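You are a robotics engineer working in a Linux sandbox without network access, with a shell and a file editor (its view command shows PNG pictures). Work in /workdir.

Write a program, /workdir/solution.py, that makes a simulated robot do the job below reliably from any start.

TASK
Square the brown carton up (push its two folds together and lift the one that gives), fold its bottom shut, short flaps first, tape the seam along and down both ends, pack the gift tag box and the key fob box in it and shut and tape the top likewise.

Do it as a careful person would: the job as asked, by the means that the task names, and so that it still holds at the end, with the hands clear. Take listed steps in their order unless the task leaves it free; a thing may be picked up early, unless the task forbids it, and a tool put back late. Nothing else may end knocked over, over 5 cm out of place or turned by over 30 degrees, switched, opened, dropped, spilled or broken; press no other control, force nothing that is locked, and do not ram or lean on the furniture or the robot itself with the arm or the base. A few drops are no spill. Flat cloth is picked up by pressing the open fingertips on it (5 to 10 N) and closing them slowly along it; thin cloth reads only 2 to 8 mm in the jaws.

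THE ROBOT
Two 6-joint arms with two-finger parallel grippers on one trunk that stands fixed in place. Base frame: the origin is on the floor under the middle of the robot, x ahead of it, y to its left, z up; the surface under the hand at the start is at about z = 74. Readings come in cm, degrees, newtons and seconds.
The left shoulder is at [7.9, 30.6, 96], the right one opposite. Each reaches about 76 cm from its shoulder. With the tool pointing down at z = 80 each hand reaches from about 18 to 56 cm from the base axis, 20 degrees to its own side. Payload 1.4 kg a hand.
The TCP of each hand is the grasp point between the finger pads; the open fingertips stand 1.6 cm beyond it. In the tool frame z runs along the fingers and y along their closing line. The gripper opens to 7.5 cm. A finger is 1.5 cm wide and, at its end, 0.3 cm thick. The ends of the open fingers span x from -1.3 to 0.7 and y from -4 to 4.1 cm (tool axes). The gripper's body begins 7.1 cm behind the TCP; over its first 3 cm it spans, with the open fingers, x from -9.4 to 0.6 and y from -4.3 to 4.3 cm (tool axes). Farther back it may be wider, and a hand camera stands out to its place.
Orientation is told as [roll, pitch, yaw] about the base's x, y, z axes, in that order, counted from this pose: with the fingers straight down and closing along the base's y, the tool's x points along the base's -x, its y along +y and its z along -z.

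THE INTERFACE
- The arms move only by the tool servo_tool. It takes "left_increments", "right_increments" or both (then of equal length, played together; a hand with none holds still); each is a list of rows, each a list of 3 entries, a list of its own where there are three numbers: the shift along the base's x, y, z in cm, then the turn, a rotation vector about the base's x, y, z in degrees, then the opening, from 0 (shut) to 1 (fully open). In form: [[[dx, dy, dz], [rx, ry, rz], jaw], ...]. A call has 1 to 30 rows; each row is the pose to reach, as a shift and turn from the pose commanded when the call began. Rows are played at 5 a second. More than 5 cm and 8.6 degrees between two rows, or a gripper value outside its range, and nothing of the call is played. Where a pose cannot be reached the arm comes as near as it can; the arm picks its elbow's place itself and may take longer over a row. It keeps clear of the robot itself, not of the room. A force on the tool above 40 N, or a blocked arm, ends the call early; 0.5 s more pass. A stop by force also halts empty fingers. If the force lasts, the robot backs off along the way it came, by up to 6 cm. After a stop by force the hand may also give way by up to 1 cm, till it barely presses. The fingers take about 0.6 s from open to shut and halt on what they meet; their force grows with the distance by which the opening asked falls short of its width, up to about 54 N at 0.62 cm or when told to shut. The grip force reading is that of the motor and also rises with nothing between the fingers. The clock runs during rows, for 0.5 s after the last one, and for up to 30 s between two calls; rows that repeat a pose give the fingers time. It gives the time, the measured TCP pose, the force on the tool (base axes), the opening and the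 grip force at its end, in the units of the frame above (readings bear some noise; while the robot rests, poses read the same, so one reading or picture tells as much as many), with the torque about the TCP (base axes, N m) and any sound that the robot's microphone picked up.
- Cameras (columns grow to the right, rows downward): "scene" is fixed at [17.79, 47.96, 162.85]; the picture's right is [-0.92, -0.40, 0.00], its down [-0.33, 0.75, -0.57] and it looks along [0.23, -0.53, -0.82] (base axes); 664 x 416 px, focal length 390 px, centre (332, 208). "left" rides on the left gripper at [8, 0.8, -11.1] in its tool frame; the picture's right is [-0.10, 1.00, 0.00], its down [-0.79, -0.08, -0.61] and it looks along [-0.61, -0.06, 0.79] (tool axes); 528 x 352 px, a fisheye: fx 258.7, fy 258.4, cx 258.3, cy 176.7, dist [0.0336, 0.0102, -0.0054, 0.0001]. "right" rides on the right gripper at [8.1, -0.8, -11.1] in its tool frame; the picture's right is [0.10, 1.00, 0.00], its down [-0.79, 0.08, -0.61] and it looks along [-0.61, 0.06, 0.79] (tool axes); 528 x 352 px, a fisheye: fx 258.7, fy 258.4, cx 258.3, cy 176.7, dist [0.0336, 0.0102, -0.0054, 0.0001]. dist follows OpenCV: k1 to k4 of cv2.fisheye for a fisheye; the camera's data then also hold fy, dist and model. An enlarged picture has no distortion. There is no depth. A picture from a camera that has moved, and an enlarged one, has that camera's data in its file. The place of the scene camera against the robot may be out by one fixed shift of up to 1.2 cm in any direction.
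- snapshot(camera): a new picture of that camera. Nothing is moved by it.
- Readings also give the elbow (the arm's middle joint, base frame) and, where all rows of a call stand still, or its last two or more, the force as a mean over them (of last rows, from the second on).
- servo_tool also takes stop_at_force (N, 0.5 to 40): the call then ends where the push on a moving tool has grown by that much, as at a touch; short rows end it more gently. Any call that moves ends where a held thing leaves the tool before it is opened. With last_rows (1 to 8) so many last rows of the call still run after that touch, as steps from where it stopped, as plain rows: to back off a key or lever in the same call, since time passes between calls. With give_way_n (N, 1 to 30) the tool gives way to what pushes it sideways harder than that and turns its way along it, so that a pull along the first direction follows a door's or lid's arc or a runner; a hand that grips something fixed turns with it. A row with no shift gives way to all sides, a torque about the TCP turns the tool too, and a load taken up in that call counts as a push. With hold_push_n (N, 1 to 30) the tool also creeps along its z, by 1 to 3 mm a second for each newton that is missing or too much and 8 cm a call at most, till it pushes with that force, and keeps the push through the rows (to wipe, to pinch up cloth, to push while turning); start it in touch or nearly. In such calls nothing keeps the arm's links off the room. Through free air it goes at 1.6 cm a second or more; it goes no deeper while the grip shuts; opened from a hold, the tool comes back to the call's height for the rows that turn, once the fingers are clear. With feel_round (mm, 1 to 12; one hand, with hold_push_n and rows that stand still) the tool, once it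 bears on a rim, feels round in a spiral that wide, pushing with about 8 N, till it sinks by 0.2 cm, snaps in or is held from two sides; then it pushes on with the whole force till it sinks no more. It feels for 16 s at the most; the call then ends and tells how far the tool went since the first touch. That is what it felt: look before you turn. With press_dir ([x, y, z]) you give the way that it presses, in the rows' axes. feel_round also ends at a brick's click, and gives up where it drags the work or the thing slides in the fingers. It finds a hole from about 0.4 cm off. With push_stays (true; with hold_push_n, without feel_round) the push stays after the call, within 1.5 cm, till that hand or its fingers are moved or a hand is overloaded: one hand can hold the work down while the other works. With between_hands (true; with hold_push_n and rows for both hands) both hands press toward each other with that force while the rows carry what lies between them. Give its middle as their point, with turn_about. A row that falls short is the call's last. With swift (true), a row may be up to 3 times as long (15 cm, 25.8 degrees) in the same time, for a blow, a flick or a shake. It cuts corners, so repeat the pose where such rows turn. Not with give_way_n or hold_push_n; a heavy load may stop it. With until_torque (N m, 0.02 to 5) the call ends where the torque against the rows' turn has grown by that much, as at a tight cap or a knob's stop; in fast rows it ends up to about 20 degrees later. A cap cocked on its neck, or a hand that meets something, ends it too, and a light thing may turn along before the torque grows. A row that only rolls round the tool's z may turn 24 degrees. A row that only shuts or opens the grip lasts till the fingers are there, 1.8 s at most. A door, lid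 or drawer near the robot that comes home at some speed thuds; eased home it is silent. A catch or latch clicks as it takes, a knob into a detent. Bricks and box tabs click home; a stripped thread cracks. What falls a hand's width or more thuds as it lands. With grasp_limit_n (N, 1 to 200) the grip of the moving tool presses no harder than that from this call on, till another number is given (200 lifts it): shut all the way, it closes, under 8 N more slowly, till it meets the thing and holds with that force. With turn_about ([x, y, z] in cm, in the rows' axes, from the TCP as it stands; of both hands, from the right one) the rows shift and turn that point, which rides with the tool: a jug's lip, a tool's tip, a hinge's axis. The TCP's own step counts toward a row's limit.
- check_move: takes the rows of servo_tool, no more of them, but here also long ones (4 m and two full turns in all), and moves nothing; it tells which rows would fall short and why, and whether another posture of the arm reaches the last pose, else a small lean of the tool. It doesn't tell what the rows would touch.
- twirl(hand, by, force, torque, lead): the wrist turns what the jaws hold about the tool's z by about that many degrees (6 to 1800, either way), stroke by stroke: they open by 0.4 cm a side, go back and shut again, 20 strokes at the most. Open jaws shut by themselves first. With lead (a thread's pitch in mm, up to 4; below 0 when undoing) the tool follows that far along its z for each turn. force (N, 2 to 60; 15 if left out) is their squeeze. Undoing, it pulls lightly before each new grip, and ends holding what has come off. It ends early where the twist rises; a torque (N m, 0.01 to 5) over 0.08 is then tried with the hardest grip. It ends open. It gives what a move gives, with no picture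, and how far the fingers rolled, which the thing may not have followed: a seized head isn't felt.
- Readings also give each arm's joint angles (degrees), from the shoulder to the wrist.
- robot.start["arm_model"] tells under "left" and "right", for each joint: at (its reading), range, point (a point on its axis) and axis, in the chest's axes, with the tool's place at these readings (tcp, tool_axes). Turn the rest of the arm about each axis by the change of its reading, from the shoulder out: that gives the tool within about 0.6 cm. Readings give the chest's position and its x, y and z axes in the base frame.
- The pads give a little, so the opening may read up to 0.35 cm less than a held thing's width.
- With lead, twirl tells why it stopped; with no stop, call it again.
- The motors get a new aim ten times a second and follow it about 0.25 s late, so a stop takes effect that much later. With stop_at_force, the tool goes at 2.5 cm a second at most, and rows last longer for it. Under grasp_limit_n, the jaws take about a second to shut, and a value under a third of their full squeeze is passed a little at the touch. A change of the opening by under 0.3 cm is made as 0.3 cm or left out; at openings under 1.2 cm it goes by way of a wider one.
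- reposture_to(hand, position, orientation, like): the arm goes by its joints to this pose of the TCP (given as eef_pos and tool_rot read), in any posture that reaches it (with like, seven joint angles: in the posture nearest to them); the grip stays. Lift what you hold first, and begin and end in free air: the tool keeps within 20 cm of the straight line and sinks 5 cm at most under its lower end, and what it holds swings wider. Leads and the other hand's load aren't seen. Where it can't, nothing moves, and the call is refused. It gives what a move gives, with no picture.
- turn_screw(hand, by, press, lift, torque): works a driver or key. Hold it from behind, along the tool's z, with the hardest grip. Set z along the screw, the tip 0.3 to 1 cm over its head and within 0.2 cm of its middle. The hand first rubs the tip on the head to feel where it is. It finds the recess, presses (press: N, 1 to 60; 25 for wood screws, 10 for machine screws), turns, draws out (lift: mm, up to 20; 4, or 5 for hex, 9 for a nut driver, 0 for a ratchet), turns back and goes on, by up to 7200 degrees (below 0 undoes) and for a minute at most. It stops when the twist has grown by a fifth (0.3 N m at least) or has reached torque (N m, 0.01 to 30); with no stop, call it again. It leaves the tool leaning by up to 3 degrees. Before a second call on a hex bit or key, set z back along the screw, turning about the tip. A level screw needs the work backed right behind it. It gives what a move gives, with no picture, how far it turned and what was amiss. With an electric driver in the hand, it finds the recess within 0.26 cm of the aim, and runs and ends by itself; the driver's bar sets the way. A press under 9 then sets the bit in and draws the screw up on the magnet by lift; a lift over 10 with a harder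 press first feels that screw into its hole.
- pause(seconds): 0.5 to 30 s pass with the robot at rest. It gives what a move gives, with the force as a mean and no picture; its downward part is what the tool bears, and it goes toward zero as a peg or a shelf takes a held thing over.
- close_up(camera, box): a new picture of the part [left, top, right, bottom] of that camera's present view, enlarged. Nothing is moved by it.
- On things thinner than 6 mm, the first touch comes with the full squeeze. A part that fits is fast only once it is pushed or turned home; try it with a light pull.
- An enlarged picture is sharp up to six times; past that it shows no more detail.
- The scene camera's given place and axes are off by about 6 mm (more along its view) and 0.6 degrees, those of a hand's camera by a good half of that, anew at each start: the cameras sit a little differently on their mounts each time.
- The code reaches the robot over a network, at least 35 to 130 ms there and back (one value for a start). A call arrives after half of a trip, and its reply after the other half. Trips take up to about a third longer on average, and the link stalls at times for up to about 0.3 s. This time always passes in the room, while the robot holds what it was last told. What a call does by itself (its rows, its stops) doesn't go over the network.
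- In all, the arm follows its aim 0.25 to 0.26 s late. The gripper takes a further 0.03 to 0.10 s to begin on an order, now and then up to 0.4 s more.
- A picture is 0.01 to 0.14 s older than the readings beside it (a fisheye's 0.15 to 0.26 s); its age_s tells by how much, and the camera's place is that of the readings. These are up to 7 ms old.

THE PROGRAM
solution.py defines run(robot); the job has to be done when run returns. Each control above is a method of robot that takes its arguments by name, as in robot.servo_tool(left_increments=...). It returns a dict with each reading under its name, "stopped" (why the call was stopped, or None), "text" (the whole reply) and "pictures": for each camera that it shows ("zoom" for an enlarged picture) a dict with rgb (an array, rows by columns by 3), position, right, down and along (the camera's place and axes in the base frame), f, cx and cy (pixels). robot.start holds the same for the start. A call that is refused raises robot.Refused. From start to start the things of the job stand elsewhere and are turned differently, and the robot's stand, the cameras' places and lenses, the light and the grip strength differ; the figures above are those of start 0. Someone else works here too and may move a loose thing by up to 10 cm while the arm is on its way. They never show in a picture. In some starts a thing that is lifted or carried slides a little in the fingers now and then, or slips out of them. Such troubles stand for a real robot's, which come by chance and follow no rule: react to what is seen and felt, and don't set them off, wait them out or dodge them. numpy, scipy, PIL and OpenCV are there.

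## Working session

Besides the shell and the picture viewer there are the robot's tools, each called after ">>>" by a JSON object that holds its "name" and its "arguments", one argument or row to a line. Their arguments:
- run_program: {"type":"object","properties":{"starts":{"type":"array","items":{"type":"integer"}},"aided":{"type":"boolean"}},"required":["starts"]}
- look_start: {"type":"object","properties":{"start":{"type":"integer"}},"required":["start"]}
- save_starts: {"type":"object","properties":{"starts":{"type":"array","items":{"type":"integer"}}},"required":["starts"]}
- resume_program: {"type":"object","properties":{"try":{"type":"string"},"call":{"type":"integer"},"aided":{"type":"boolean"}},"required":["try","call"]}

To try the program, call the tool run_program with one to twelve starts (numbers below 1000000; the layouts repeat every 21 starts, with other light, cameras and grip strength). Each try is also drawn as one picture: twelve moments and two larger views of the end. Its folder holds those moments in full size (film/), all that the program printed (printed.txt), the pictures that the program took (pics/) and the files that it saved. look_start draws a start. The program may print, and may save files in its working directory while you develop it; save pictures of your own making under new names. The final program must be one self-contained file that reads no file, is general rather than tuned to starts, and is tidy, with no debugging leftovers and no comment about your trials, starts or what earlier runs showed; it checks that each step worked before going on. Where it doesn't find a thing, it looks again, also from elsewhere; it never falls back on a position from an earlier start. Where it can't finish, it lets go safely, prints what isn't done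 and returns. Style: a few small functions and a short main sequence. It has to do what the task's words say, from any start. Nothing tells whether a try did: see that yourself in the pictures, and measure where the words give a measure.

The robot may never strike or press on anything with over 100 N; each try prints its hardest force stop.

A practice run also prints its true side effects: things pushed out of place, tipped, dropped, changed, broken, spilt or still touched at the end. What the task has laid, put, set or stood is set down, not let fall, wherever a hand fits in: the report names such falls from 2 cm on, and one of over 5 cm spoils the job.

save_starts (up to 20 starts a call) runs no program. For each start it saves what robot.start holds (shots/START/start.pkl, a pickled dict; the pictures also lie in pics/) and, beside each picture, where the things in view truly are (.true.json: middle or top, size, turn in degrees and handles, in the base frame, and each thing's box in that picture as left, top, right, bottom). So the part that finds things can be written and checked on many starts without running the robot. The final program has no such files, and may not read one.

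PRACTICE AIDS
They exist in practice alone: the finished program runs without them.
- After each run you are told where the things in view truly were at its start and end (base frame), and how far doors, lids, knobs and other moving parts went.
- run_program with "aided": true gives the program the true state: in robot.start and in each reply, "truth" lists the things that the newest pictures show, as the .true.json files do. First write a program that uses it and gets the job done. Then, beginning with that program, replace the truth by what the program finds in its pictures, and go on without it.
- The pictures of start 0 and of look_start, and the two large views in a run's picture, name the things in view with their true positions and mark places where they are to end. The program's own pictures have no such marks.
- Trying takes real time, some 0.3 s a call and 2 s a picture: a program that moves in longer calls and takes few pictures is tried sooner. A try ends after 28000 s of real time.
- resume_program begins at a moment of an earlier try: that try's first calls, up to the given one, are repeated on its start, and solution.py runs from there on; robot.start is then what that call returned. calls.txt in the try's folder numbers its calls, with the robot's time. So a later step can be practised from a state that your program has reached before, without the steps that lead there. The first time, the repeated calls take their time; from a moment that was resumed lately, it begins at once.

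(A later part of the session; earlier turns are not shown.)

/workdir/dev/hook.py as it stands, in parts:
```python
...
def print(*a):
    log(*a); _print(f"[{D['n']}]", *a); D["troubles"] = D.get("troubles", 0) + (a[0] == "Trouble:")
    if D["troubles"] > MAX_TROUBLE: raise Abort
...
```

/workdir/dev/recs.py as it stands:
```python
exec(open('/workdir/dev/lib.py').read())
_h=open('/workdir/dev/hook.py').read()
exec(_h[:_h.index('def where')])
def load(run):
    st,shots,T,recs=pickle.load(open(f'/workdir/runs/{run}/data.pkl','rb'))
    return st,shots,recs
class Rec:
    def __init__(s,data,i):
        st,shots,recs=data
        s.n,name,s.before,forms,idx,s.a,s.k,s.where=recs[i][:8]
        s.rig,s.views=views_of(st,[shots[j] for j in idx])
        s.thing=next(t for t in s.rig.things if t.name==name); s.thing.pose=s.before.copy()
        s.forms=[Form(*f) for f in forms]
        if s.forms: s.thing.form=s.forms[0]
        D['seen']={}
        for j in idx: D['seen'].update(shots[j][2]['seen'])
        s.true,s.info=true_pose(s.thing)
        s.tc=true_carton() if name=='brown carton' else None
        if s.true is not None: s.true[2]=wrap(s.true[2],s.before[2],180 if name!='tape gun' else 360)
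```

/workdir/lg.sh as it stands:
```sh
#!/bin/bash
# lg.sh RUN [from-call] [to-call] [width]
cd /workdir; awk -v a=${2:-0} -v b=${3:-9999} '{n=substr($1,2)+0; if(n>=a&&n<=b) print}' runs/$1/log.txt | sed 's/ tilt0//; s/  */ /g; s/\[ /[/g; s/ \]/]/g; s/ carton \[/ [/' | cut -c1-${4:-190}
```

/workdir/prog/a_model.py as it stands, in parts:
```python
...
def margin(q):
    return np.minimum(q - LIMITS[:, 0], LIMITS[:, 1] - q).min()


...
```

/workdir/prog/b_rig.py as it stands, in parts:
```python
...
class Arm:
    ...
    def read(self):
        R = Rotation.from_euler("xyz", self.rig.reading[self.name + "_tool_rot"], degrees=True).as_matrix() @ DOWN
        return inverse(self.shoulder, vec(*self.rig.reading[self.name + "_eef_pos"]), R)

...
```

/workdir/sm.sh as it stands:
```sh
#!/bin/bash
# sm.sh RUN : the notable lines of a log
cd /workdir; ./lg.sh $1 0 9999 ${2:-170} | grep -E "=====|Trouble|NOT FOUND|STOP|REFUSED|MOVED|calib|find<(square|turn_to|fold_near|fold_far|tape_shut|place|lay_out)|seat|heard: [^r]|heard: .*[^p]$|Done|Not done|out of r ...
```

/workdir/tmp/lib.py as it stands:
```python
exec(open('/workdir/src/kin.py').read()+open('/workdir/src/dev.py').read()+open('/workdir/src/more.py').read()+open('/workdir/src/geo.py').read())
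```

View /workdir/tmp/m.png

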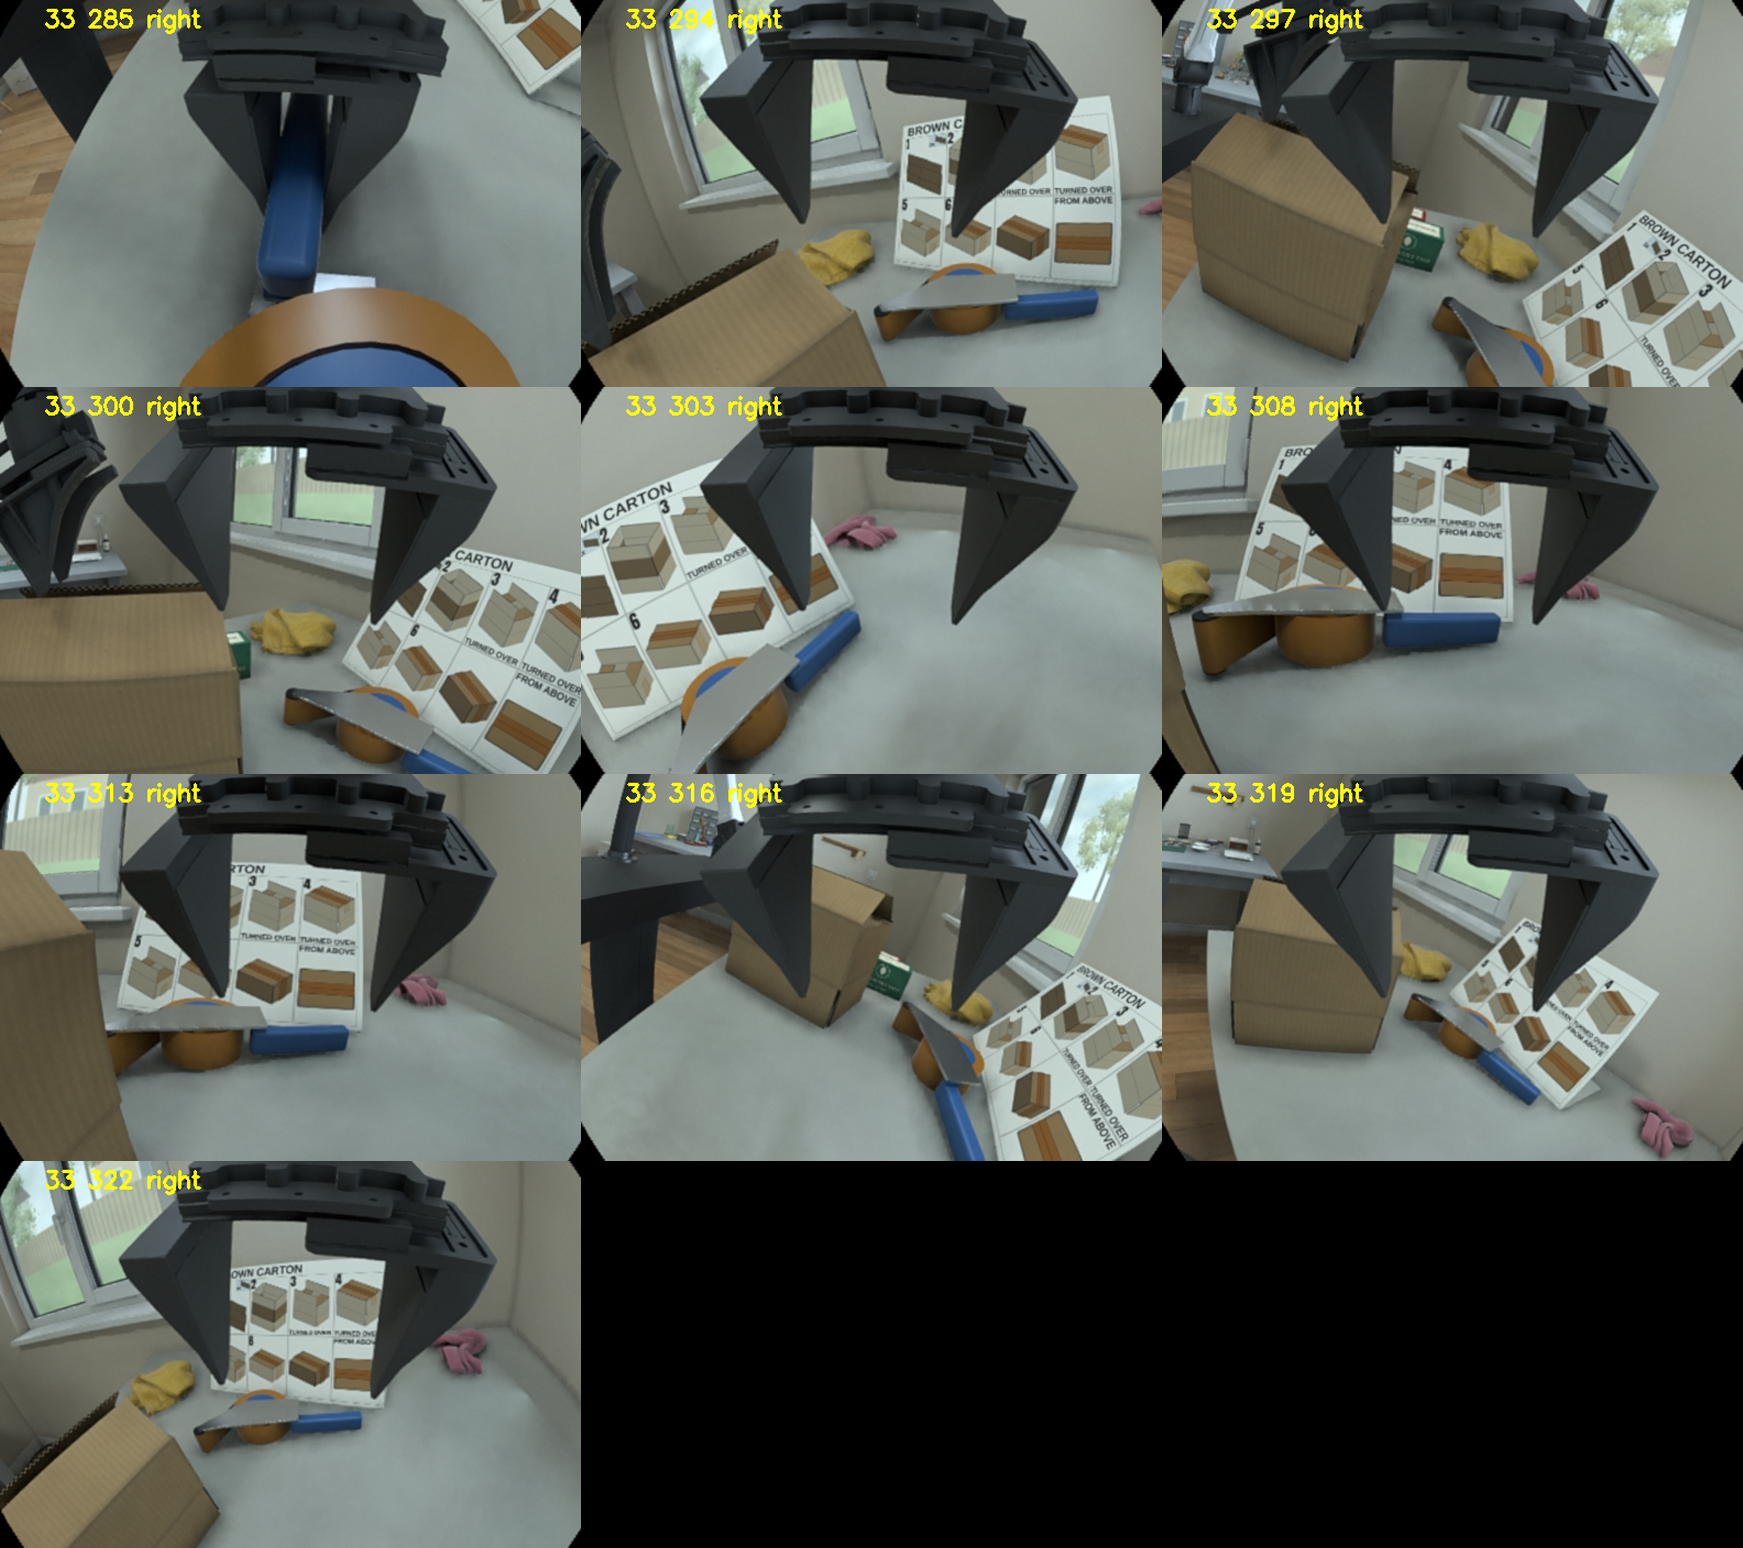

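```bash
cd /workdir; cat > tmp/q1.py <<'P'
exec(open('/workdir/dev/lib.py').read())
for run,ns,k in (('127_start42',range(637,643),1),('125_start39',range(52,57),0)):
    S=pickle.load(open(f'/workdir/runs/{run}/states.pkl','rb'))
    for n in ns:
        s=pickle.loads(S[n]); a=s['arms'][k]; print(run,n+1,'order',a[1].round(1),'give',a[2].round(1),'margin %.1f'%margin(a[1]),a[5])
P
python3 tmp/q1.py; python3 - <<'P'
import pickle
s=pickle.load(open('/workdir/runs/127_start42/data.pkl','rb'))[0]
for j in s['arm_model']['right']['joints'] if isinstance(s['arm_model']['right'],dict) and 'joints' in s['arm_model']['right'] else [s['arm_model']['right']]: print(j)
P
for r in 38 43 44 45 46 47; do ./sm.sh 127_start$r 150 | grep -E "Trouble|NOT FOUND|STOP|MOVED|seat" | sed "s/^/$r /"; done
```

```text
127_start42 638 order [-17.6  42.9  98.5  22.3  39.5  71.9] give [0. 0. 0. 0. 0. 0.] margin 46.1 None
127_start42 639 order [-45.9  45.3  86.7  12.7 -33.  -44.4] give [ 0.   1.6  1.   2.8  2.9 -0.2] margin 52.7 tape gun
127_start42 640 order [-45.9  49.   88.3  12.6 -30.1 -44.6] give [0. 0. 0. 0. 0. 0.] margin 54.3 tape gun
127_start42 641 order [-45.9  49.   88.3  12.6 -30.1 -44.6] give [0. 0. 0. 0. 0. 0.] margin 54.3 None
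127_start42 642 order [-45.9  48.7  88.2  11.  -30.2 -46. ] give [0. 0. 0. 0. 0. 0.] margin 54.2 None
127_start42 643 order [-47.7  41.5  89.1  18.2 -31.1 -47.8] give [0. 0. 0. 0. 0. 0.] margin 55.1 None
125_start39 53 order [-19.2  51.1  68.1  23.5  -4.7  -6.5] give [0.  0.9 0.6 1.3 0.1 0. ] margin 34.1 gift tag box
125_start39 54 order [-19.2  53.7  69.9  21.9  -4.6  -6.5] give [0. 0. 0. 0. 0. 0.] margin 35.9 gift tag box
125_start39 55 order [-19.2  53.7  69.9  21.9  -4.6  -6.5] give [0. 0. 0. 0. 0. 0.] margin 35.9 None
125_start39 56 order [-19.7  51.1  68.8  21.8  -4.8  -6.6] give [0. 0. 0. 0. 0. 0.] margin 34.8 None
125_start39 57 order [-19.7  51.1  68.8  21.8  -4.8  -6.6] give [0. 0. 0. 0. 0. 0.] margin 34.8 None
{'at': [-6.25, 8.03, 0.0, 89.12, 82.62, 89.79, -6.56], 'range': [[-148.0, 173.0], [-88.0, 118.0], [0.0, 0.0], [2.0, 175.0], [-88.0, 88.0], [2.0, 178.0], [-118.0, 118.0]], 'point': [[6.0, -30.0, -4.09], [7.99, -30.22, 0.0], [7.99, -30.22, 0.0], [11.65, -30.62, 26.14], [36.56, -33.35, 29.05], [40.52, -33.78, 21.66], [36.61, -33.34, 18.12]], 'axis': [[0.0, 0.0, 1.0], [0.1089, 0.9941, 0.0], [0.0, 0.0, 0.0], [0.1089, 0.9941, 0.0], [0.1089, 0.9941, 0.0], [-0.994, 0.1089, -0.004], [0.0043, 0.0033, -1.0]], 'slides': [False, False, False, False, False, False, False], 'tcp': [32.26, -33.32, 5.0], 'tool_axes': [[-1.0, -0.0053, -0.0044], [-0.0053, 1.0, 0.0032], [0.0043, 0.0033, -1.0]]}
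38 [69 100s] MOVED gift tag box [53.7 12.8 -23.] [55.9 13.2 -23.] travel<take
38 [70 101s] MOVED gift tag box [55.9 13.2 -23.] [62.1 14. -23.] look<look
38 [71 101s] Trouble: the gift tag box may have been moved
38 [301 505s] seat 0.31 (array([9.8, 1.6, -4.2]), array([2.6, -0.1, 1.8]))
38 [301 505s] Trouble: the tape gun has slid in the fingers
38 [336 570s] seat 0.96 (array([9.4, 1.6, 2.6]), array([0.1, -0.2, 2.6]))
38 [512 918s] MOVED gift tag box [42.6 -8. 1.] [50.7 -25.5 5.] drag_by_flap<fold_far_flap
38 [512 918s] MOVED key fob box [41.8 -1.1 -1.] [49.4 -18.7 4.] drag_by_flap<fold_far_flap
38 [537 967s] MOVED gift tag box [52.5 -26.3 5.] [51.6 -4.4 70.] drag_by_flap<fold_near_flap
38 [537 967s] MOVED key fob box [50.9 -19.5 4.] [44.8 -3. 69.] drag_by_flap<fold_near_flap
38 [566 1014s] seat 0.95 (array([9.6, 1.7, 2.9]), array([0.2, -0.1, 2.8]))
43 [54 71s] MOVED key fob box [52.6 12.9 -19.] [56.9 18. -20.] take<relocate
43 [55 76s] Trouble: the key fob box isn't in the fingers
43 [302 512s] seat 0.86 (array([9.5, 1.1, 1.9]), array([0.2, -0.6, 1.9]))
43 [479 864s] MOVED gift tag box [42.3 -8.1 180.] [50.3 -25.7 185.] drag_by_flap<fold_far_flap
43 [479 864s] MOVED key fob box [41.7 -1.3 -2.] [49.1 -19. 3.] drag_by_flap<fold_far_flap
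43 [504 913s] MOVED gift tag box [52. -26.1 184.] [51.2 -4.3 250.] drag_by_flap<fold_near_flap
43 [504 913s] MOVED key fob box [50.4 -19.4 2.] [44.4 -2.9 68.] drag_by_flap<fold_near_flap
43 [533 956s] seat 0.92 (array([9.4, 1.2, 2.]), array([0. , -0.5, 1.9]))
44 [274 484s] seat 0.95 (array([9.4, 1.5, 2.6]), array([0. , -0.1, 2.5]))
44 [450 838s] MOVED gift tag box [42.3 -8.2 0.] [50.7 -26. 5.] drag_by_flap<fold_far_flap
44 [450 838s] MOVED key fob box [41.5 -1.2 -1.] [49.3 -19.2 4.] drag_by_flap<fold_far_flap
44 [475 888s] MOVED gift tag box [52.9 -26.3 5.] [51.2 -5.3 69.] drag_by_flap<fold_near_flap
44 [475 888s] MOVED key fob box [51.1 -19.5 4.] [44.3 -3.9 68.] drag_by_flap<fold_near_flap
44 [504 931s] seat 0.75 (array([9.8, 1.4, 2.5]), array([0.4, -0.2, 2.6]))
44 [504 931s] Trouble: the tape gun has slid in the fingers
44 [539 991s] seat 0.95 (array([9.4, 1.3, 2.8]), array([0. , -0.2, 2.7]))
45 [287 514s] seat 0.94 (array([9.4, 1.3, 2.7]), array([0. , -0.4, 2.6]))
45 [373 705s] MOVED gift tag box [60.6 12.2 169.] [53. 13.2 169.] take<relocate
45 [476 900s] MOVED gift tag box [42.5 -7.7 180.] [50.8 -25.7 185.] drag_by_flap<fold_far_flap
45 [476 900s] MOVED key fob box [41.8 -0.8 0.] [49.5 -18.9 5.] drag_by_flap<fold_far_flap
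45 [501 951s] MOVED gift tag box [52.2 -26. 185.] [51.2 -4.6 250.] drag_by_flap<fold_near_flap
45 [501 951s] MOVED key fob box [50.6 -19.2 5.] [44.4 -3.2 70.] drag_by_flap<fold_near_flap
45 [530 996s] seat 0.98 (array([9.5, 1.4, 2.8]), array([0.1, -0.3, 2.6]))
46 [78 127s] Trouble: the key fob box may have been moved
46 [324 584s] seat 0.92 (array([8.9, 0.8, 2.]), array([-0.5, -0.7, 2.]))
46 [391 739s] NOT FOUND confirm<tumble #38 88/0.37 d0.0 on90,88,89,98 [43.8 -2.2 177.1] err [-0. 0.1 -1.] z85.4 tilt3 th87 FB90 BB90 LB94
46 [391 739s] Trouble: the brown carton may have been moved
46 [405 758s] NOT FOUND confirm<tumble #40 95/0.40 d0.0 on90,87,88,98 [43.8 -2.3 178.9] err [-0.1 -0. 0.8] z85.4 tilt3 th87 FB90 BB90 LB94
46 [472 881s] MOVED key fob box [60.5 21.7 170.] [60.9 29.1 170.] take<relocate
46 [473 885s] Trouble: the key fob box isn't in the fingers
46 [529 997s] MOVED gift tag box [43.3 -8.2 0.] [51.3 -25.7 5.] drag_by_flap<fold_far_flap
46 [529 997s] MOVED key fob box [42.5 -1.1 179.] [49.9 -18.8 185.] drag_by_flap<fold_far_flap
46 [554 1047s] MOVED gift tag box [53.1 -26.5 5.] [52. -4.8 69.] drag_by_flap<fold_near_flap
46 [554 1047s] MOVED key fob box [51.4 -19.6 184.] [45. -3.4 248.] drag_by_flap<fold_near_flap
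46 [583 1091s] seat 0.96 (array([9.1, 0.8, 2.1]), array([-0.3, -0.8, 2.]))
47 [287 498s] seat 0.97 (array([9.3, 1.4, 2.8]), array([-0.1, -0.2, 2.8]))
47 [463 850s] MOVED gift tag box [43.1 -7.7 180.] [51.1 -25.7 185.] drag_by_flap<fold_far_flap
47 [463 850s] MOVED key fob box [42.3 -0.8 -1.] [49.8 -18.9 4.] drag_by_flap<fold_far_flap
47 [488 900s] MOVED gift tag box [52.8 -26.1 185.] [51.4 -5.2 248.] drag_by_flap<fold_near_flap
47 [488 900s] MOVED key fob box [51.1 -19.4 4.] [44.6 -3.6 67.] drag_by_flap<fold_near_flap
47 [517 943s] seat 0.97 (array([9.5, 1.3, 2.7]), array([0.1, -0.2, 2.6]))
```

```bash
cd /workdir; grep -H "STOP.*left the tool" runs/*/log.txt | sed 's/runs.//; s/.log.txt:/ /; s/stopped in//; s/: the held.*//' ; echo; for r in runs/1*; do [ -f $r/calls.txt ] && echo "$(basename $r) $(wc -l < $r/calls.txt) $(head -1 $r/log.txt | cut -c1-4)"; done | awk '$3=="[0"{print $1":"$2}' | tr '\n' ' '
```

```text
103_start27 [255 458s] STOP travel<run_tape  row 7 (right hand)
111_start21 [533 1042s] STOP run_tape<tape_shut  row 13 (left hand)
111_start21 [535 1048s] STOP travel<let_go  row 17 (right hand)
111_start22 [381 761s] STOP put_down<tape_shut  row 1 (right hand)
111_start25 [259 466s] STOP shut_flaps<tape_shut  row 22 (left hand)
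125_start33 [145 241s] STOP carry<relocate  row 13 (right hand)
127_start33 [287 522s] STOP travel<fetch_gun  row 28 (right hand)
127_start42 [483 875s] STOP lower_in<pack  row 7 (left hand)

103_start27:313 103_start41:274 107_start24:537 107_start62:501 111_start21:562 111_start22:682 111_start23:594 111_start25:565 118_start26:631 118_start28:356 118_start30:539 118_start32:656 125_start33:467 125_start35:630 125_start36:576 125_start38:478 125_start39:626 125_start40:557 127_start33:347 127_start38:614 127_start42:650 127_start43:581 127_start44:587 127_start45:578 127_start46:631 127_start47:565 
```

```bash
cd /workdir; ls; wc -l prog/* solution.py; cat b.sh; python3 dev/ends.py 127_start38 127_start42 127_start43 127_start44 127_start45 127_start46 127_start47 2>&1 | tail -5
```

```text
b.sh
dev
dry.py
dry2.sh
exp
fit2.py
fit3.py
fitcam.py
last.sh
lg.sh
mk.sh
mont.py
pic.py
pics
pr.sh
prog
reg.sh
rs.sh
runs
shots
sm.sh
solution.py
src
start0
td.py
tmp
   286 prog/a_model.py
   231 prog/b_rig.py
   269 prog/c_see.py
   130 prog/d_handle.py
   485 prog/e_carton.py
    83 prog/f_main.py
  1617 solution.py
  3101 total
#!/bin/bash
# b.sh [hook.py ...] : solution.py = prog/*.py + hooks
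cd /workdir; cat prog/*.py > solution.py
for f in "$@"; do cat "$f" >> solution.py; done
python3 -m pyflakes solution.py 2>/dev/null; python3 -c "compile(open('solution.py').read(),'s','exec')"
```

```bash
cd /workdir; cat prog/a_model.py prog/b_rig.py
```

```text
"""Squares up a flat carton, shuts and tapes its bottom, packs two boxes in it, shuts and tapes its top.

Lengths are in cm, angles in degrees and forces in N, in the robot's base frame. Things are found by
fitting their outlines to the pictures of the two hand cameras. The joints are soft, so a push is
made by commanding the joint deflection that goes with it, and it is felt the same way.
"""
from collections import namedtuple
from contextlib import contextmanager, suppress
from functools import cached_property
from itertools import islice, product

import cv2
import numpy as np
from scipy.ndimage import map_coordinates
from scipy.optimize import least_squares
from scipy.spatial.distance import cdist
from scipy.spatial.transform import Rotation

X, Y, Z = np.eye(3)
NONE = np.zeros(3)
DOWN = np.diag([-1.0, 1.0, -1.0])
TABLE = 74.0


class Failed(Exception):
    """A step didn't work out."""


def check(condition, trouble):
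    if not condition:
        raise Failed(trouble)


# ---------------------------------------------------------------- geometry

def vec(*values):
    return np.array(values, float)


def length(v):
    return np.linalg.norm(v, axis=-1)


def unit(v):
    return v / max(length(v), 1e-9)


def sin(degrees):
    return np.sin(np.radians(degrees))


def cos(degrees):
    return np.cos(np.radians(degrees))


def bearing(v):
    return np.degrees(np.arctan2(v[1], v[0]))


def wrap(angle, near=0.0, period=360):
    return near + (angle - near + period / 2) % period - period / 2


def rot(axis, degrees):
    """Rotation about a unit axis; an array of angles gives a stack of matrices."""
    a = np.asarray(degrees, float)[..., None, None]
    K = np.array([[0, -axis[2], axis[1]], [axis[2], 0, -axis[0]], [-axis[1], axis[0], 0]])
    return np.eye(3) + sin(a) * K + (1 - cos(a)) * (K @ K)


def to_rotvec(R):
    return Rotation.from_matrix(R).as_rotvec(degrees=True)


def from_rotvec(v):
    return Rotation.from_rotvec(v, degrees=True).as_matrix()


def aim(azimuth, tilt, roll=0.0):
    """Tool axes: tilted from straight down toward an azimuth, then rolled about the fingers."""
    return rot(Z, azimuth) @ rot(Y, -tilt) @ DOWN @ rot(Z, roll)


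class Frame:
    """A level frame at a pose (x, y, azimuth) and a height over the table; U is at the azimuth, V left of it."""

    def __init__(self, pose, height=0.0):
        self.origin, self.azimuth, self.axes = vec(*pose[:2], TABLE + height), pose[2], rot(Z, pose[2])
        self.U, self.V = self.axes.T[:2]

    def __call__(self, u, v, z):
        return self.origin + self.axes @ vec(u, v, z)

    def of(self, point):
        return (point - self.origin) @ self.axes


def between(start, end):
    """Poses along the straight way from one to the other."""
    return np.linspace(start, end, int(length((vec(*end) - start) / vec(3, 3, 10))) + 2)


def near(pose, goal, distance, angle):
    return length(pose[:2] - goal[:2]) < distance and abs(wrap(pose[2] - goal[2], period=180)) < angle


class Solid(namedtuple("Solid", "centre axes half round", defaults=[False])):
    """A cuboid, or a disc about its third axis."""
    CUBE = np.array(list(product((-1, 1), repeat=3)))
    DISC = np.array([(cos(a), sin(a), z) for a in range(0, 360, 20) for z in (-1, 1)])

    def moved(self, R, shift):
        return self._replace(centre=R @ self.centre + shift, axes=R @ self.axes)

    def corners(self):
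        return self.centre + ((self.DISC if self.round else self.CUBE) * self.half) @ self.axes.T

    def surface(self):
        grid = np.array(list(product(*(np.linspace(-1, 1, int(half / 2) + 2) for half in self.half))))
        return self.corners() if self.round else self.centre + (grid * self.half) @ self.axes.T

    def distance(self, points):
        local = np.abs((points - self.centre) @ self.axes)
        if self.round:
            local[..., :2] = np.hypot(local[..., :1], local[..., 1:2]) * vec(1, 0)
        out = local - self.half
        return length(np.maximum(out, 0)) + np.minimum(out.max(-1), 0)


def block(low, high):
    return Solid((vec(*low) + high) / 2, np.eye(3), (vec(*high) - low) / 2)


# ---------------------------------------------------------------- the arms' build

LIMITS = np.array([[-148, 148], [-88, 118], [34, 175], [-88, 88], [-88, 88], [-118, 118]])
STIFFNESS = np.radians(vec(80, 80, 80, 10, 10, 10)) * 100  # N cm per degree
FRICTION = vec(50, 60, 50, 8, 8, 6)  # N cm
UPPER_ARM, FOREARM, WRIST, HAND = vec(0, 0, 26.4), vec(24.5, 0, 6), vec(7.4, 0, 0), vec(4.4, 0, 16.63)
TIP = vec(-0.3, 0, 1.6)
OPENING = 7.5


def forward(base, q):
    """Tool position and axes, and the points and axes of the six joints, for one or many postures."""
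    q = np.moveaxis(q, -1, 0)
    swivel = rot(Z, q[0])
    upper, fore, wrist = (swivel @ rot(Y, a) for a in (q[1], q[1] + q[2] - 90, q[1] + q[2] + q[3] - 90))
    R = wrist @ rot(Z, -q[4]) @ rot(X, q[5]) @ rot(Y, 90)
    chain = base + np.cumsum([swivel @ NONE, swivel @ X * 2, upper @ UPPER_ARM, fore @ FOREARM, wrist @ WRIST,
                              R @ NONE], axis=0)
    axes = [swivel @ Z, upper @ Y, upper @ Y, upper @ Y, -wrist @ Z, R @ Z]
    return chain[5] + R @ HAND, R, chain, np.array(axes)


def inverse(base, p, R):
    """Joint angles for a tool pose; beyond the arm's length the elbow comes out stretched, past its limit."""
    wrist = p - R @ HAND - base
    swivel = bearing(wrist)
    R, wrist = rot(Z, -swivel) @ R, rot(Z, -swivel) @ wrist
    sideways = -np.degrees(np.arcsin(np.clip(R[1, 2], -1, 1)))
    pitch = np.degrees(np.arctan2(-R[2, 2], R[0, 2]))
    roll = bearing(((rot(Y, pitch) @ rot(Z, -sideways)).T @ R[:, 1])[1:])
    x, _, z = wrist - rot(Y, pitch) @ WRIST - 2 * X
    a, b, d = length(UPPER_ARM), length(FOREARM), np.hypot(x, z)
    at_shoulder, at_elbow = np.degrees(np.arccos(np.clip([(a * a + d * d - b * b) / (2 * a * d),
                                                          (a * a + b * b - d * d) / (2 * a * b)], -1, 1)))
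    lift, elbow = bearing((z, x)) - at_shoulder, 180 - at_elbow + bearing(FOREARM[::2])
    return vec(swivel, lift, elbow, wrap(pitch - lift - elbow + 90), sideways, roll)


def margin(q):
    return np.minimum(q - LIMITS[:, 0], LIMITS[:, 1] - q).min()


def levers(base, q, point):
    """Joint torques per newton at a point that moves with the hand."""
    _, _, chain, axes = forward(base, q)
    return np.cross(axes, point - chain)


def hand_parts(jaw):
    """Surface points of the two fingers, the body, the motor and the camera, in the tool frame."""
    profile = [(1.6, -0.7, .25), (0.4, -1.7, .4), (-0.8, -2.8, .6), (-2, -3.8, 1), (-3.4, -5, 1.6),
               (-4.7, -7, 2.2), (-5.6, -9.5, 2.6)]
    finger = np.array([(x, jaw * OPENING / 2 + y, z) for z, back, thick in profile
                       for x in np.linspace(back, .65, int(1.8 - back / 2.5) + 1) for y in (0, thick)])
    body = [(x, y, z) for x in np.linspace(-9.5, .6, 5) for y in (-4.3, 0, 4.3) for z in (-7, -9.4)]
    motor = [(-4.4 + 3.5 * cos(a), 3.5 * sin(a), z) for a in range(0, 360, 60) for z in (-12, -16, -20)]
    camera = list(product((6.9, 10.1), (-1.9, 1.9), (-10.9, -14.1))) + [(x, 0, -12) for x in (1, 3, 5)]
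    return [finger, finger * vec(1, -1, 1), np.array(body), np.array(motor), np.array(camera)]


# ---------------------------------------------------------------- the things

CARD = 0.35
HALF_LENGTH, HALF_WIDTH, HALF_HEIGHT, FLAP = 11.0, 7.5, 5.05, 7.6
STANCES = {"standing": np.eye(3), "lying": np.column_stack([X, Z, -Y]), "on end": rot(Y, 90)}
ROLLER = vec(23.55, -3.35, 2.9)  # from the table under the middle of the tape gun's handle
ROOM = [block((-50, -200, 0), (200, 200, TABLE)), block((-15, -43, 0), (15, 43, 89)),
        block((-9, -3.5, 0), (-2, 3.5, 170)), block((69, -90, 0), (200, 60, 78)),
        block((74, -60, 0), (200, 20, 104))]


class Shape(namedtuple("Shape", "solids")):
    """A form that doesn't bend."""

    def bent(self, amounts):
        return self


class Form(namedtuple("Form", "stance shear far near short below", defaults=[0, 0, 0, 0])):
    """The carton's shape: its corner angle, and how far its two long flaps, its short flaps and the flaps
    of its other end are folded in. Its length lies at its azimuth."""

    def bent(self, amounts):
        """The form with its first four angles changed, each in units of how much it tends to vary."""
        play = 0 if self == FLAT else vec(10, 0, 0, 0) if self.stance == "lying" else vec(2, 10, 10, 10)
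        return Form(self.stance, *(self[1:5] + play * amounts), self.below)

    @cached_property
    def solids(self):
        slant = vec(cos(self.shear), sin(self.shear), 0)
        walls = [(-slant * HALF_WIDTH, X, HALF_LENGTH, HALF_HEIGHT, self.far),
                 (slant * HALF_WIDTH, -X, HALF_LENGTH, HALF_HEIGHT, self.near),
                 (X * HALF_LENGTH, slant, HALF_WIDTH, HALF_HEIGHT - CARD, self.short),
                 (-X * HALF_LENGTH, -slant, HALF_WIDTH, HALF_HEIGHT - CARD, self.short)]
        cards = []
        for middle, along, width, height, above in walls:
            inward = vec(-along[1], along[0], 0)
            middle = middle - inward * CARD / 2
            cards.append(Solid(middle, np.column_stack([along, Z, inward]), vec(width, height, CARD / 2)))
            for up, fold in ((Z, above), (-Z, self.below)):
                out, face = up * cos(fold) + inward * sin(fold), inward * cos(fold) - up * sin(fold)
                cards.append(Solid(middle + up * height + out * FLAP / 2, np.column_stack([along, out, face]),
                                   vec(width - .3, FLAP / 2, CARD / 2)))
        cards = [card.moved(STANCES[self.stance], 0) for card in cards]
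        lowest = min(card.centre[2] - np.abs(card.axes[2]) @ card.half for card in cards)
        cards = [card.moved(np.eye(3), -Z * lowest) for card in cards]
        if self == FLAT:  # only its upper layer shows, and the tips of the long flaps under it
            return cards[3:6] + cards[9:] + [card._replace(half=card.half - 2 * X) for card in cards[1:3]]
        return cards


FLAT = Form("lying", 2)


class Thing:
    """Something on the table: its colour, its shape and where it is believed to be."""
    coloured, doubted = slice(None), NONE

    def __init__(self, name, colour, form, pose):
        self.name, self.colour, self.form, self.pose = name, colour, form, vec(*pose)

    def solids(self, pose=None, form=None):
        frame = Frame(self.pose if pose is None else pose)
        return [solid.moved(frame.axes, frame.origin) for solid in (form or self.form).solids]

    def middle(self):
        return np.mean([solid.centre for solid in self.solids()[self.coloured]], axis=0)


class Box(Thing):
    """A small box, with its length at its azimuth. Grasps are tool poses in its own frame."""
    weight, squeeze, period, jaw, skews = 2.4, 28, 180, 1.0, (0, -14, 14)

    def __init__(self, name, colour, size, pose):
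        self.width, self.height, self.balance = size[1], size[2], Z * size[2] / 2
        self.grasps = [(self.balance + Z * high - rot(Z, way) @ X * sin(tilt) * 2, aim(way, tilt))
                       for high in (1.5, size[2] / 2) for tilt in (30, 15, 45, 0, 60, -15, -30, -45) for way in (0, 180)]
        super().__init__(name, colour, Shape([Solid(self.balance, np.eye(3), vec(*size) / 2 - .1)]), pose)


class Gun(Thing):
    """The tape gun as it lies, with its handle at its azimuth: handle, hub, roll, roller and side plate."""
    weight, squeeze, period, width, jaw, balance, coloured = 4.3, 200, 360, 2.2, .7, vec(11, 1.2, 2.9), slice(2)
    grasps = [(vec(3, 0, 2.4), aim(way, tilt))
              for way, tilts in ((0, (30, 20, 40, 10, 50, 0)), (180, (0, -15, 15, 30))) for tilt in tilts]
    skews = (0,)

    def __init__(self, name, colour, pose):
        solids = [block((-6, -1, 1.2), (7, 1, 4.6)), Solid(vec(13.05, 2.5, 5.2), np.eye(3), vec(3.8, 3.8, .3), True),
                  Solid(vec(13.05, 2.5, 2.9), np.eye(3), vec(5.45, 5.45, 2.4), True),
                  Solid(ROLLER, np.eye(3), vec(1.2, 1.2, 2.9), True), block((7, -4, 0), (23.5, 1, .5))]
        super().__init__(name, colour, Shape(solids), pose)
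        self.home = self.pose


# ---------------------------------------------------------------- moving

# A true tool pose; loads are the (point, force) pairs that act on the hand there.
Goal = namedtuple("Goal", "p R jaw loads", defaults=[None, ()])


def fingertip(tip, R, jaw=0.0, push=NONE):
    return Goal(tip - R @ TIP, R, jaw, [(tip, -push)])


class Arm:
    """One arm: its calibration, what it was last told and what it holds."""

    def __init__(self, rig, name, side):
        self.rig, self.name, self.side = rig, name, side
        self.shoulder = vec(6, 30 * side, 96)
        self.home = Goal(vec(25, 22 * side, 111), aim(-45 * side, 40), 1.0)
        self.errors = np.zeros(15)  # joint zeros, tool shift, camera shift, camera turn
        self.order, self.give = self.read(), np.zeros(6)  # the commanded angles, and how far loads bend them
        self.jaw, self.held, self.grasp, self.casts, self.adrift = 1.0, None, None, [], False
        middle = vec(35, 25 * side, 90)
        self.drift = np.radians(levers(self.shoulder, inverse(self.shoulder, middle, DOWN), middle))
        camera, (p, R, _, _) = rig.reading["pictures"][name], forward(self.shoulder, self.order)
        self.mount = R.T @ (camera["position"] - p), R.T @ camera_axes(camera)

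    @property
    def other(self):
        return self.rig.arms[self.side > 0]

    def base(self, errors=None):
        """The true shoulder: whatever the joint zeros, the readings are nearly right in the middle of the range."""
        errors = self.errors if errors is None else errors
        return self.shoulder + errors[6:9] - errors[:6] @ self.drift

    def read(self):
        R = Rotation.from_euler("xyz", self.rig.reading[self.name + "_tool_rot"], degrees=True).as_matrix() @ DOWN
        return inverse(self.shoulder, vec(*self.rig.reading[self.name + "_eef_pos"]), R)

    def anchor(self):
        """A call that ended early leaves the commanded pose unknown; this sets it anew, once there is room."""
        p, R = forward(self.shoulder, self.order)[:2]
        with suppress(self.rig.robot.Refused):
            self.rig.robot.reposture_to(hand=self.name, position=p.tolist(),
                                        orientation=Rotation.from_matrix(R @ DOWN).as_euler("xyz", degrees=True).tolist(),
                                        like=list(self.rig.reading[self.name + "_joint angles"]))
            self.adrift = False

    def joints(self):
        return self.read() + self.errors[:6]

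    def pose(self):
        return forward(self.base(), self.joints())[:2]

    def tip(self):
        p, R = self.pose()
        return p + R @ TIP

    def gap(self):
        return self.rig.reading[self.name + "_finger_gap"]

    def push(self, point, loads=()):
        """The force that the hand puts out at a point, beyond bearing the known loads."""
        base, q = self.base(), self.joints()
        torque = (self.order - self.read()) * STIFFNESS + sum(levers(base, q, at) @ force for at, force in loads)
        return np.linalg.lstsq(levers(base, q, point) / FRICTION[:, None], torque / FRICTION, rcond=None)[0]

    def solve(self, goal):
        """The command for a goal, and how far the goal's loads bend the joints."""
        q = inverse(self.base(), goal.p, goal.R)
        give = sum((levers(self.base(), q, at) @ force for at, force in goal.loads), np.zeros(6)) / STIFFNESS
        return q - give - self.errors[:6], give

    def slack(self, goals):
        return min(margin(self.solve(goal)[0]) for goal in goals)

    def move(self, *goals, **pace):
        self.rig.move({self: goals}, **pace)

    def grip(self, jaw, force=200):
        self.rig.play({self: [(self.order, jaw)]}, 1, 1, rest=4, grasp_limit_n=force)

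    def spheres(self, postures, jaw):
        """Centres and radii of spheres over the hand, what it holds and the links, for many postures."""
        p, R, chain, _ = forward(self.base(), postures)
        load = [(solid.surface() - self.grasp[0]) @ self.grasp[1] for solid in self.held.form.solids] if self.held else []
        points = np.vstack(hand_parts(jaw) + load)
        links = [chain[i] + (chain[i + 1] - chain[i]) * t for i, n in ((1, 3), (2, 6), (3, 2))
                 for t in np.linspace(0, 1, n + 1)[1:]]
        centres = np.concatenate([p[:, None] + points @ R.transpose(0, 2, 1), np.stack(links, 1)], 1)
        return centres, np.r_[np.zeros(len(points)), np.full(len(links), 3.5)]

    def clearance(self, postures, jaw, skip=None):
        """For each posture, the least distance to the room, the things, the other arm and the shoulder."""
        centres, radii = self.spheres(postures, jaw)
        things = [thing for thing in self.rig.things if thing not in (skip, self.held, self.other.held)]
        gaps = np.min([s.distance(centres) for s in ROOM + [s for thing in things for s in thing.solids()]], axis=0)
        points, sizes = self.other.spheres(self.other.joints()[None], self.other.jaw)
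        apart = (cdist(centres.reshape(-1, 3), points[0]) - sizes).min(1).reshape(gaps.shape) - 2.5
        own = np.where(radii, np.inf, length(centres - self.shoulder) - 5.5)
        return (np.min([gaps, apart, own], axis=0) - radii).min(1)

    def room(self, goals, jaw, skip=None):
        return self.clearance(np.array([inverse(self.base(), goal.p, goal.R) for goal in goals]), jaw, skip)

    def route(self, corners, jaw):
        """Postures along a route in joint space, and by how much it keeps clear of everything."""
        legs = [np.linspace(a, b, int(np.abs(b - a).max() / 3) + 2)[1:] for a, b in zip(corners, corners[1:])]
        postures = np.vstack([corners[0], *legs])
        gaps = self.clearance(postures, jaw)
        gone = np.r_[0, np.cumsum(length(np.diff(forward(NONE, postures)[0], axis=0)))]
        need = np.minimum(2.5, np.minimum(gaps[0] + gone / 6, gaps[-1] + (gone[-1] - gone) / 6) - .4)
        return postures, (gaps - need).min()

    def detours(self, start, end):
        """Routes to try: straight, over the top, by way of home, then through random postures."""
        def raised(q, height):
            p, R, _, _ = forward(NONE, q)
            return np.clip(inverse(NONE, p + Z * height, R), LIMITS[:, 0] + 8, LIMITS[:, 1] - 8)
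        yield [start, end]
        for height in (5, 10, 16):
            yield [start, raised((start + end) / 2, height), end]
            yield [start, raised(start, height), raised(end, height), end]
        yield [start, raised(start, 5), inverse(self.shoulder, *self.home[:2]), raised(end, 5), end]
        chance = np.random.default_rng(0)
        for spread in np.linspace(6, 30, 150):
            yield [start, *(raised(q + chance.normal(0, spread, 6), 6) for q in (start, end)), end]

    def travel(self, goal):
        """Goes to a goal through free air, round whatever is in the way."""
        (order, give), zeros = self.solve(goal), self.errors[:6]
        check(margin(order) >= 0, f"the {self.name} arm can't reach {goal.p.round()}")
        jaw, best = self.jaw if goal.jaw is None else goal.jaw, (None, -np.inf)
        for corners in self.detours(self.order + self.give + zeros, order + give + zeros):
            best = max(best, self.route(corners, max(jaw, self.jaw)), key=lambda route: route[1])
            if best[1] >= 0:
                break
        check(best[1] > -1, f"the {self.name} arm has no free way to {goal.p.round()}")
        postures = best[0] - np.linspace(self.give, give, len(best[0])) - zeros
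        self.give = give
        self.rig.play({self: [(q, jaw) for q in spaced(postures)]}, step=4.8, turn=8.4)

    def look(self):
        self.rig.call("pause", seconds=.5)
        return View(self, self.rig.robot.snapshot(camera=self.name)["pictures"][self.name])


class Rig:
    """The two arms and what is known of the things around them."""

    def __init__(self, robot):
        self.robot, self.reading, self.heard = robot, robot.start, []
        self.carton = Thing("brown carton", "brown", FLAT, (48, -22, -85))
        self.tags = Box("gift tag box", "green", (12.5, 5.2, 7.5), (50, 10, 0))
        self.fobs = Box("key fob box", "red", (11, 5, 6), (50, 10, 0))
        self.gun = Gun("tape gun", "blue", (43, -53, 0))
        self.things = [self.carton, self.tags, self.fobs, self.gun]
        self.arms = self.left, self.right = Arm(self, "left", 1), Arm(self, "right", -1)

    def call(self, control, **options):
        try:
            self.reading = getattr(self.robot, control)(**options)
        except self.robot.Refused as refusal:
            self.reading = {**self.reading, "text": "", "stopped": str(refusal)}
        lines = self.reading["text"].splitlines()
        self.heard += [sound for line in lines if line.startswith("heard:") for sound in line[6:].strip().split(", ")]
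        trouble = self.reading["stopped"] or next((line for line in lines if "out of reach" in line), None)
        for arm in self.arms if trouble else ():
            arm.order, arm.give, arm.adrift = arm.read(), np.zeros(6), True
        check(not trouble, trouble)

    def play(self, orders, step, turn, rest=0, **options):
        """Leads the arms together through lists of (joint command, jaw), on straight lines."""
        for arm in orders:
            if arm.adrift:
                arm.anchor()
        rows = {arm: [] for arm in orders}
        start = last = {arm: forward(arm.shoulder, arm.order)[:2] for arm in orders}
        for stage in zip(*orders.values()):
            ends = {arm: forward(arm.shoulder, q)[:2] for arm, (q, _) in zip(orders, stage)}
            legs = {arm: (p - last[arm][0], to_rotvec(R @ last[arm][1].T)) for arm, (p, R) in ends.items()}
            count = int(max(max(length(d) / step, length(w) / turn) for d, w in legs.values())) + 1
            for arm, (_, jaw) in zip(orders, stage):
                arm.jaw = arm.jaw if jaw is None else jaw
                (p, R), (d, w) = last[arm], legs[arm]
                rows[arm] += [(p + d * t, from_rotvec(w * t) @ R, float(arm.jaw)) for t in np.arange(1, count + 1) / count]
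            last = ends
        rows = {arm: way + way[-1:] * rest for arm, way in rows.items()}
        while any(rows.values()):
            count = min(min(30, within_half_turn(start[arm][1], way)) for arm, way in rows.items())
            for arm, way in rows.items():
                (p0, R0), rows[arm], start[arm] = start[arm], way[count:], way[count - 1][:2]
                options[arm.name + "_increments"] = [[(p - p0).tolist(), to_rotvec(R @ R0.T).tolist(), jaw]
                                                     for p, R, jaw in way[:count]]
                arm.order = inverse(arm.shoulder, *start[arm])
            self.call("servo_tool", **options)

    def move(self, ways, step=1.0, turn=6.0, rest=0):
        """Moves one arm, or both together, through lists of goals."""
        for arm, goals in ways.items():
            check(arm.slack(goals) >= 0, f"the {arm.name} arm can't reach all of the way to {goals[-1].p.round()}")
        for arm, goals in ways.items():
            arm.give = arm.solve(goals[-1])[1]
        self.play({arm: [(arm.solve(goal)[0], goal.jaw) for goal in goals] for arm, goals in ways.items()},
                  step, turn, rest)

    def travel(self, goals):
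        """Takes the arms to their goals one after the other; one that is in the way makes room."""
        arms = sorted(goals, key=lambda arm: -arm.room([goals[arm]], 1.0)[0])
        if arms[0].room([goals[arms[0]]], 1.0)[0] < 1.5:
            arms[0].other.travel(arms[0].other.home)
        for arm in arms:
            arm.travel(goals[arm])

    def both(self, goal, *stages, **pace):
        """Moves both arms through goal(arm, *stage) for each stage."""
        self.move({arm: [goal(arm, *stage) for stage in stages] for arm in self.arms}, **pace)


def within_half_turn(R0, rows):
    return next((i for i, row in enumerate(rows) if np.trace(row[1] @ R0.T) < -.9), len(rows))


def spaced(postures):
    """The same route with one posture for each row that the servo plays."""
    p, R, _, _ = forward(NONE, postures)
    turns = length(to_rotvec(R[1:] @ R[:-1].transpose(0, 2, 1)))
    rows = np.r_[0, np.cumsum(np.maximum(length(np.diff(p, axis=0)) / 3.5, turns / 7.5) + 1e-6)]
    marks = np.linspace(0, rows[-1], int(rows[-1]) + 2)[1:]
    return np.column_stack([np.interp(marks, rows, q) for q in postures.T])
```

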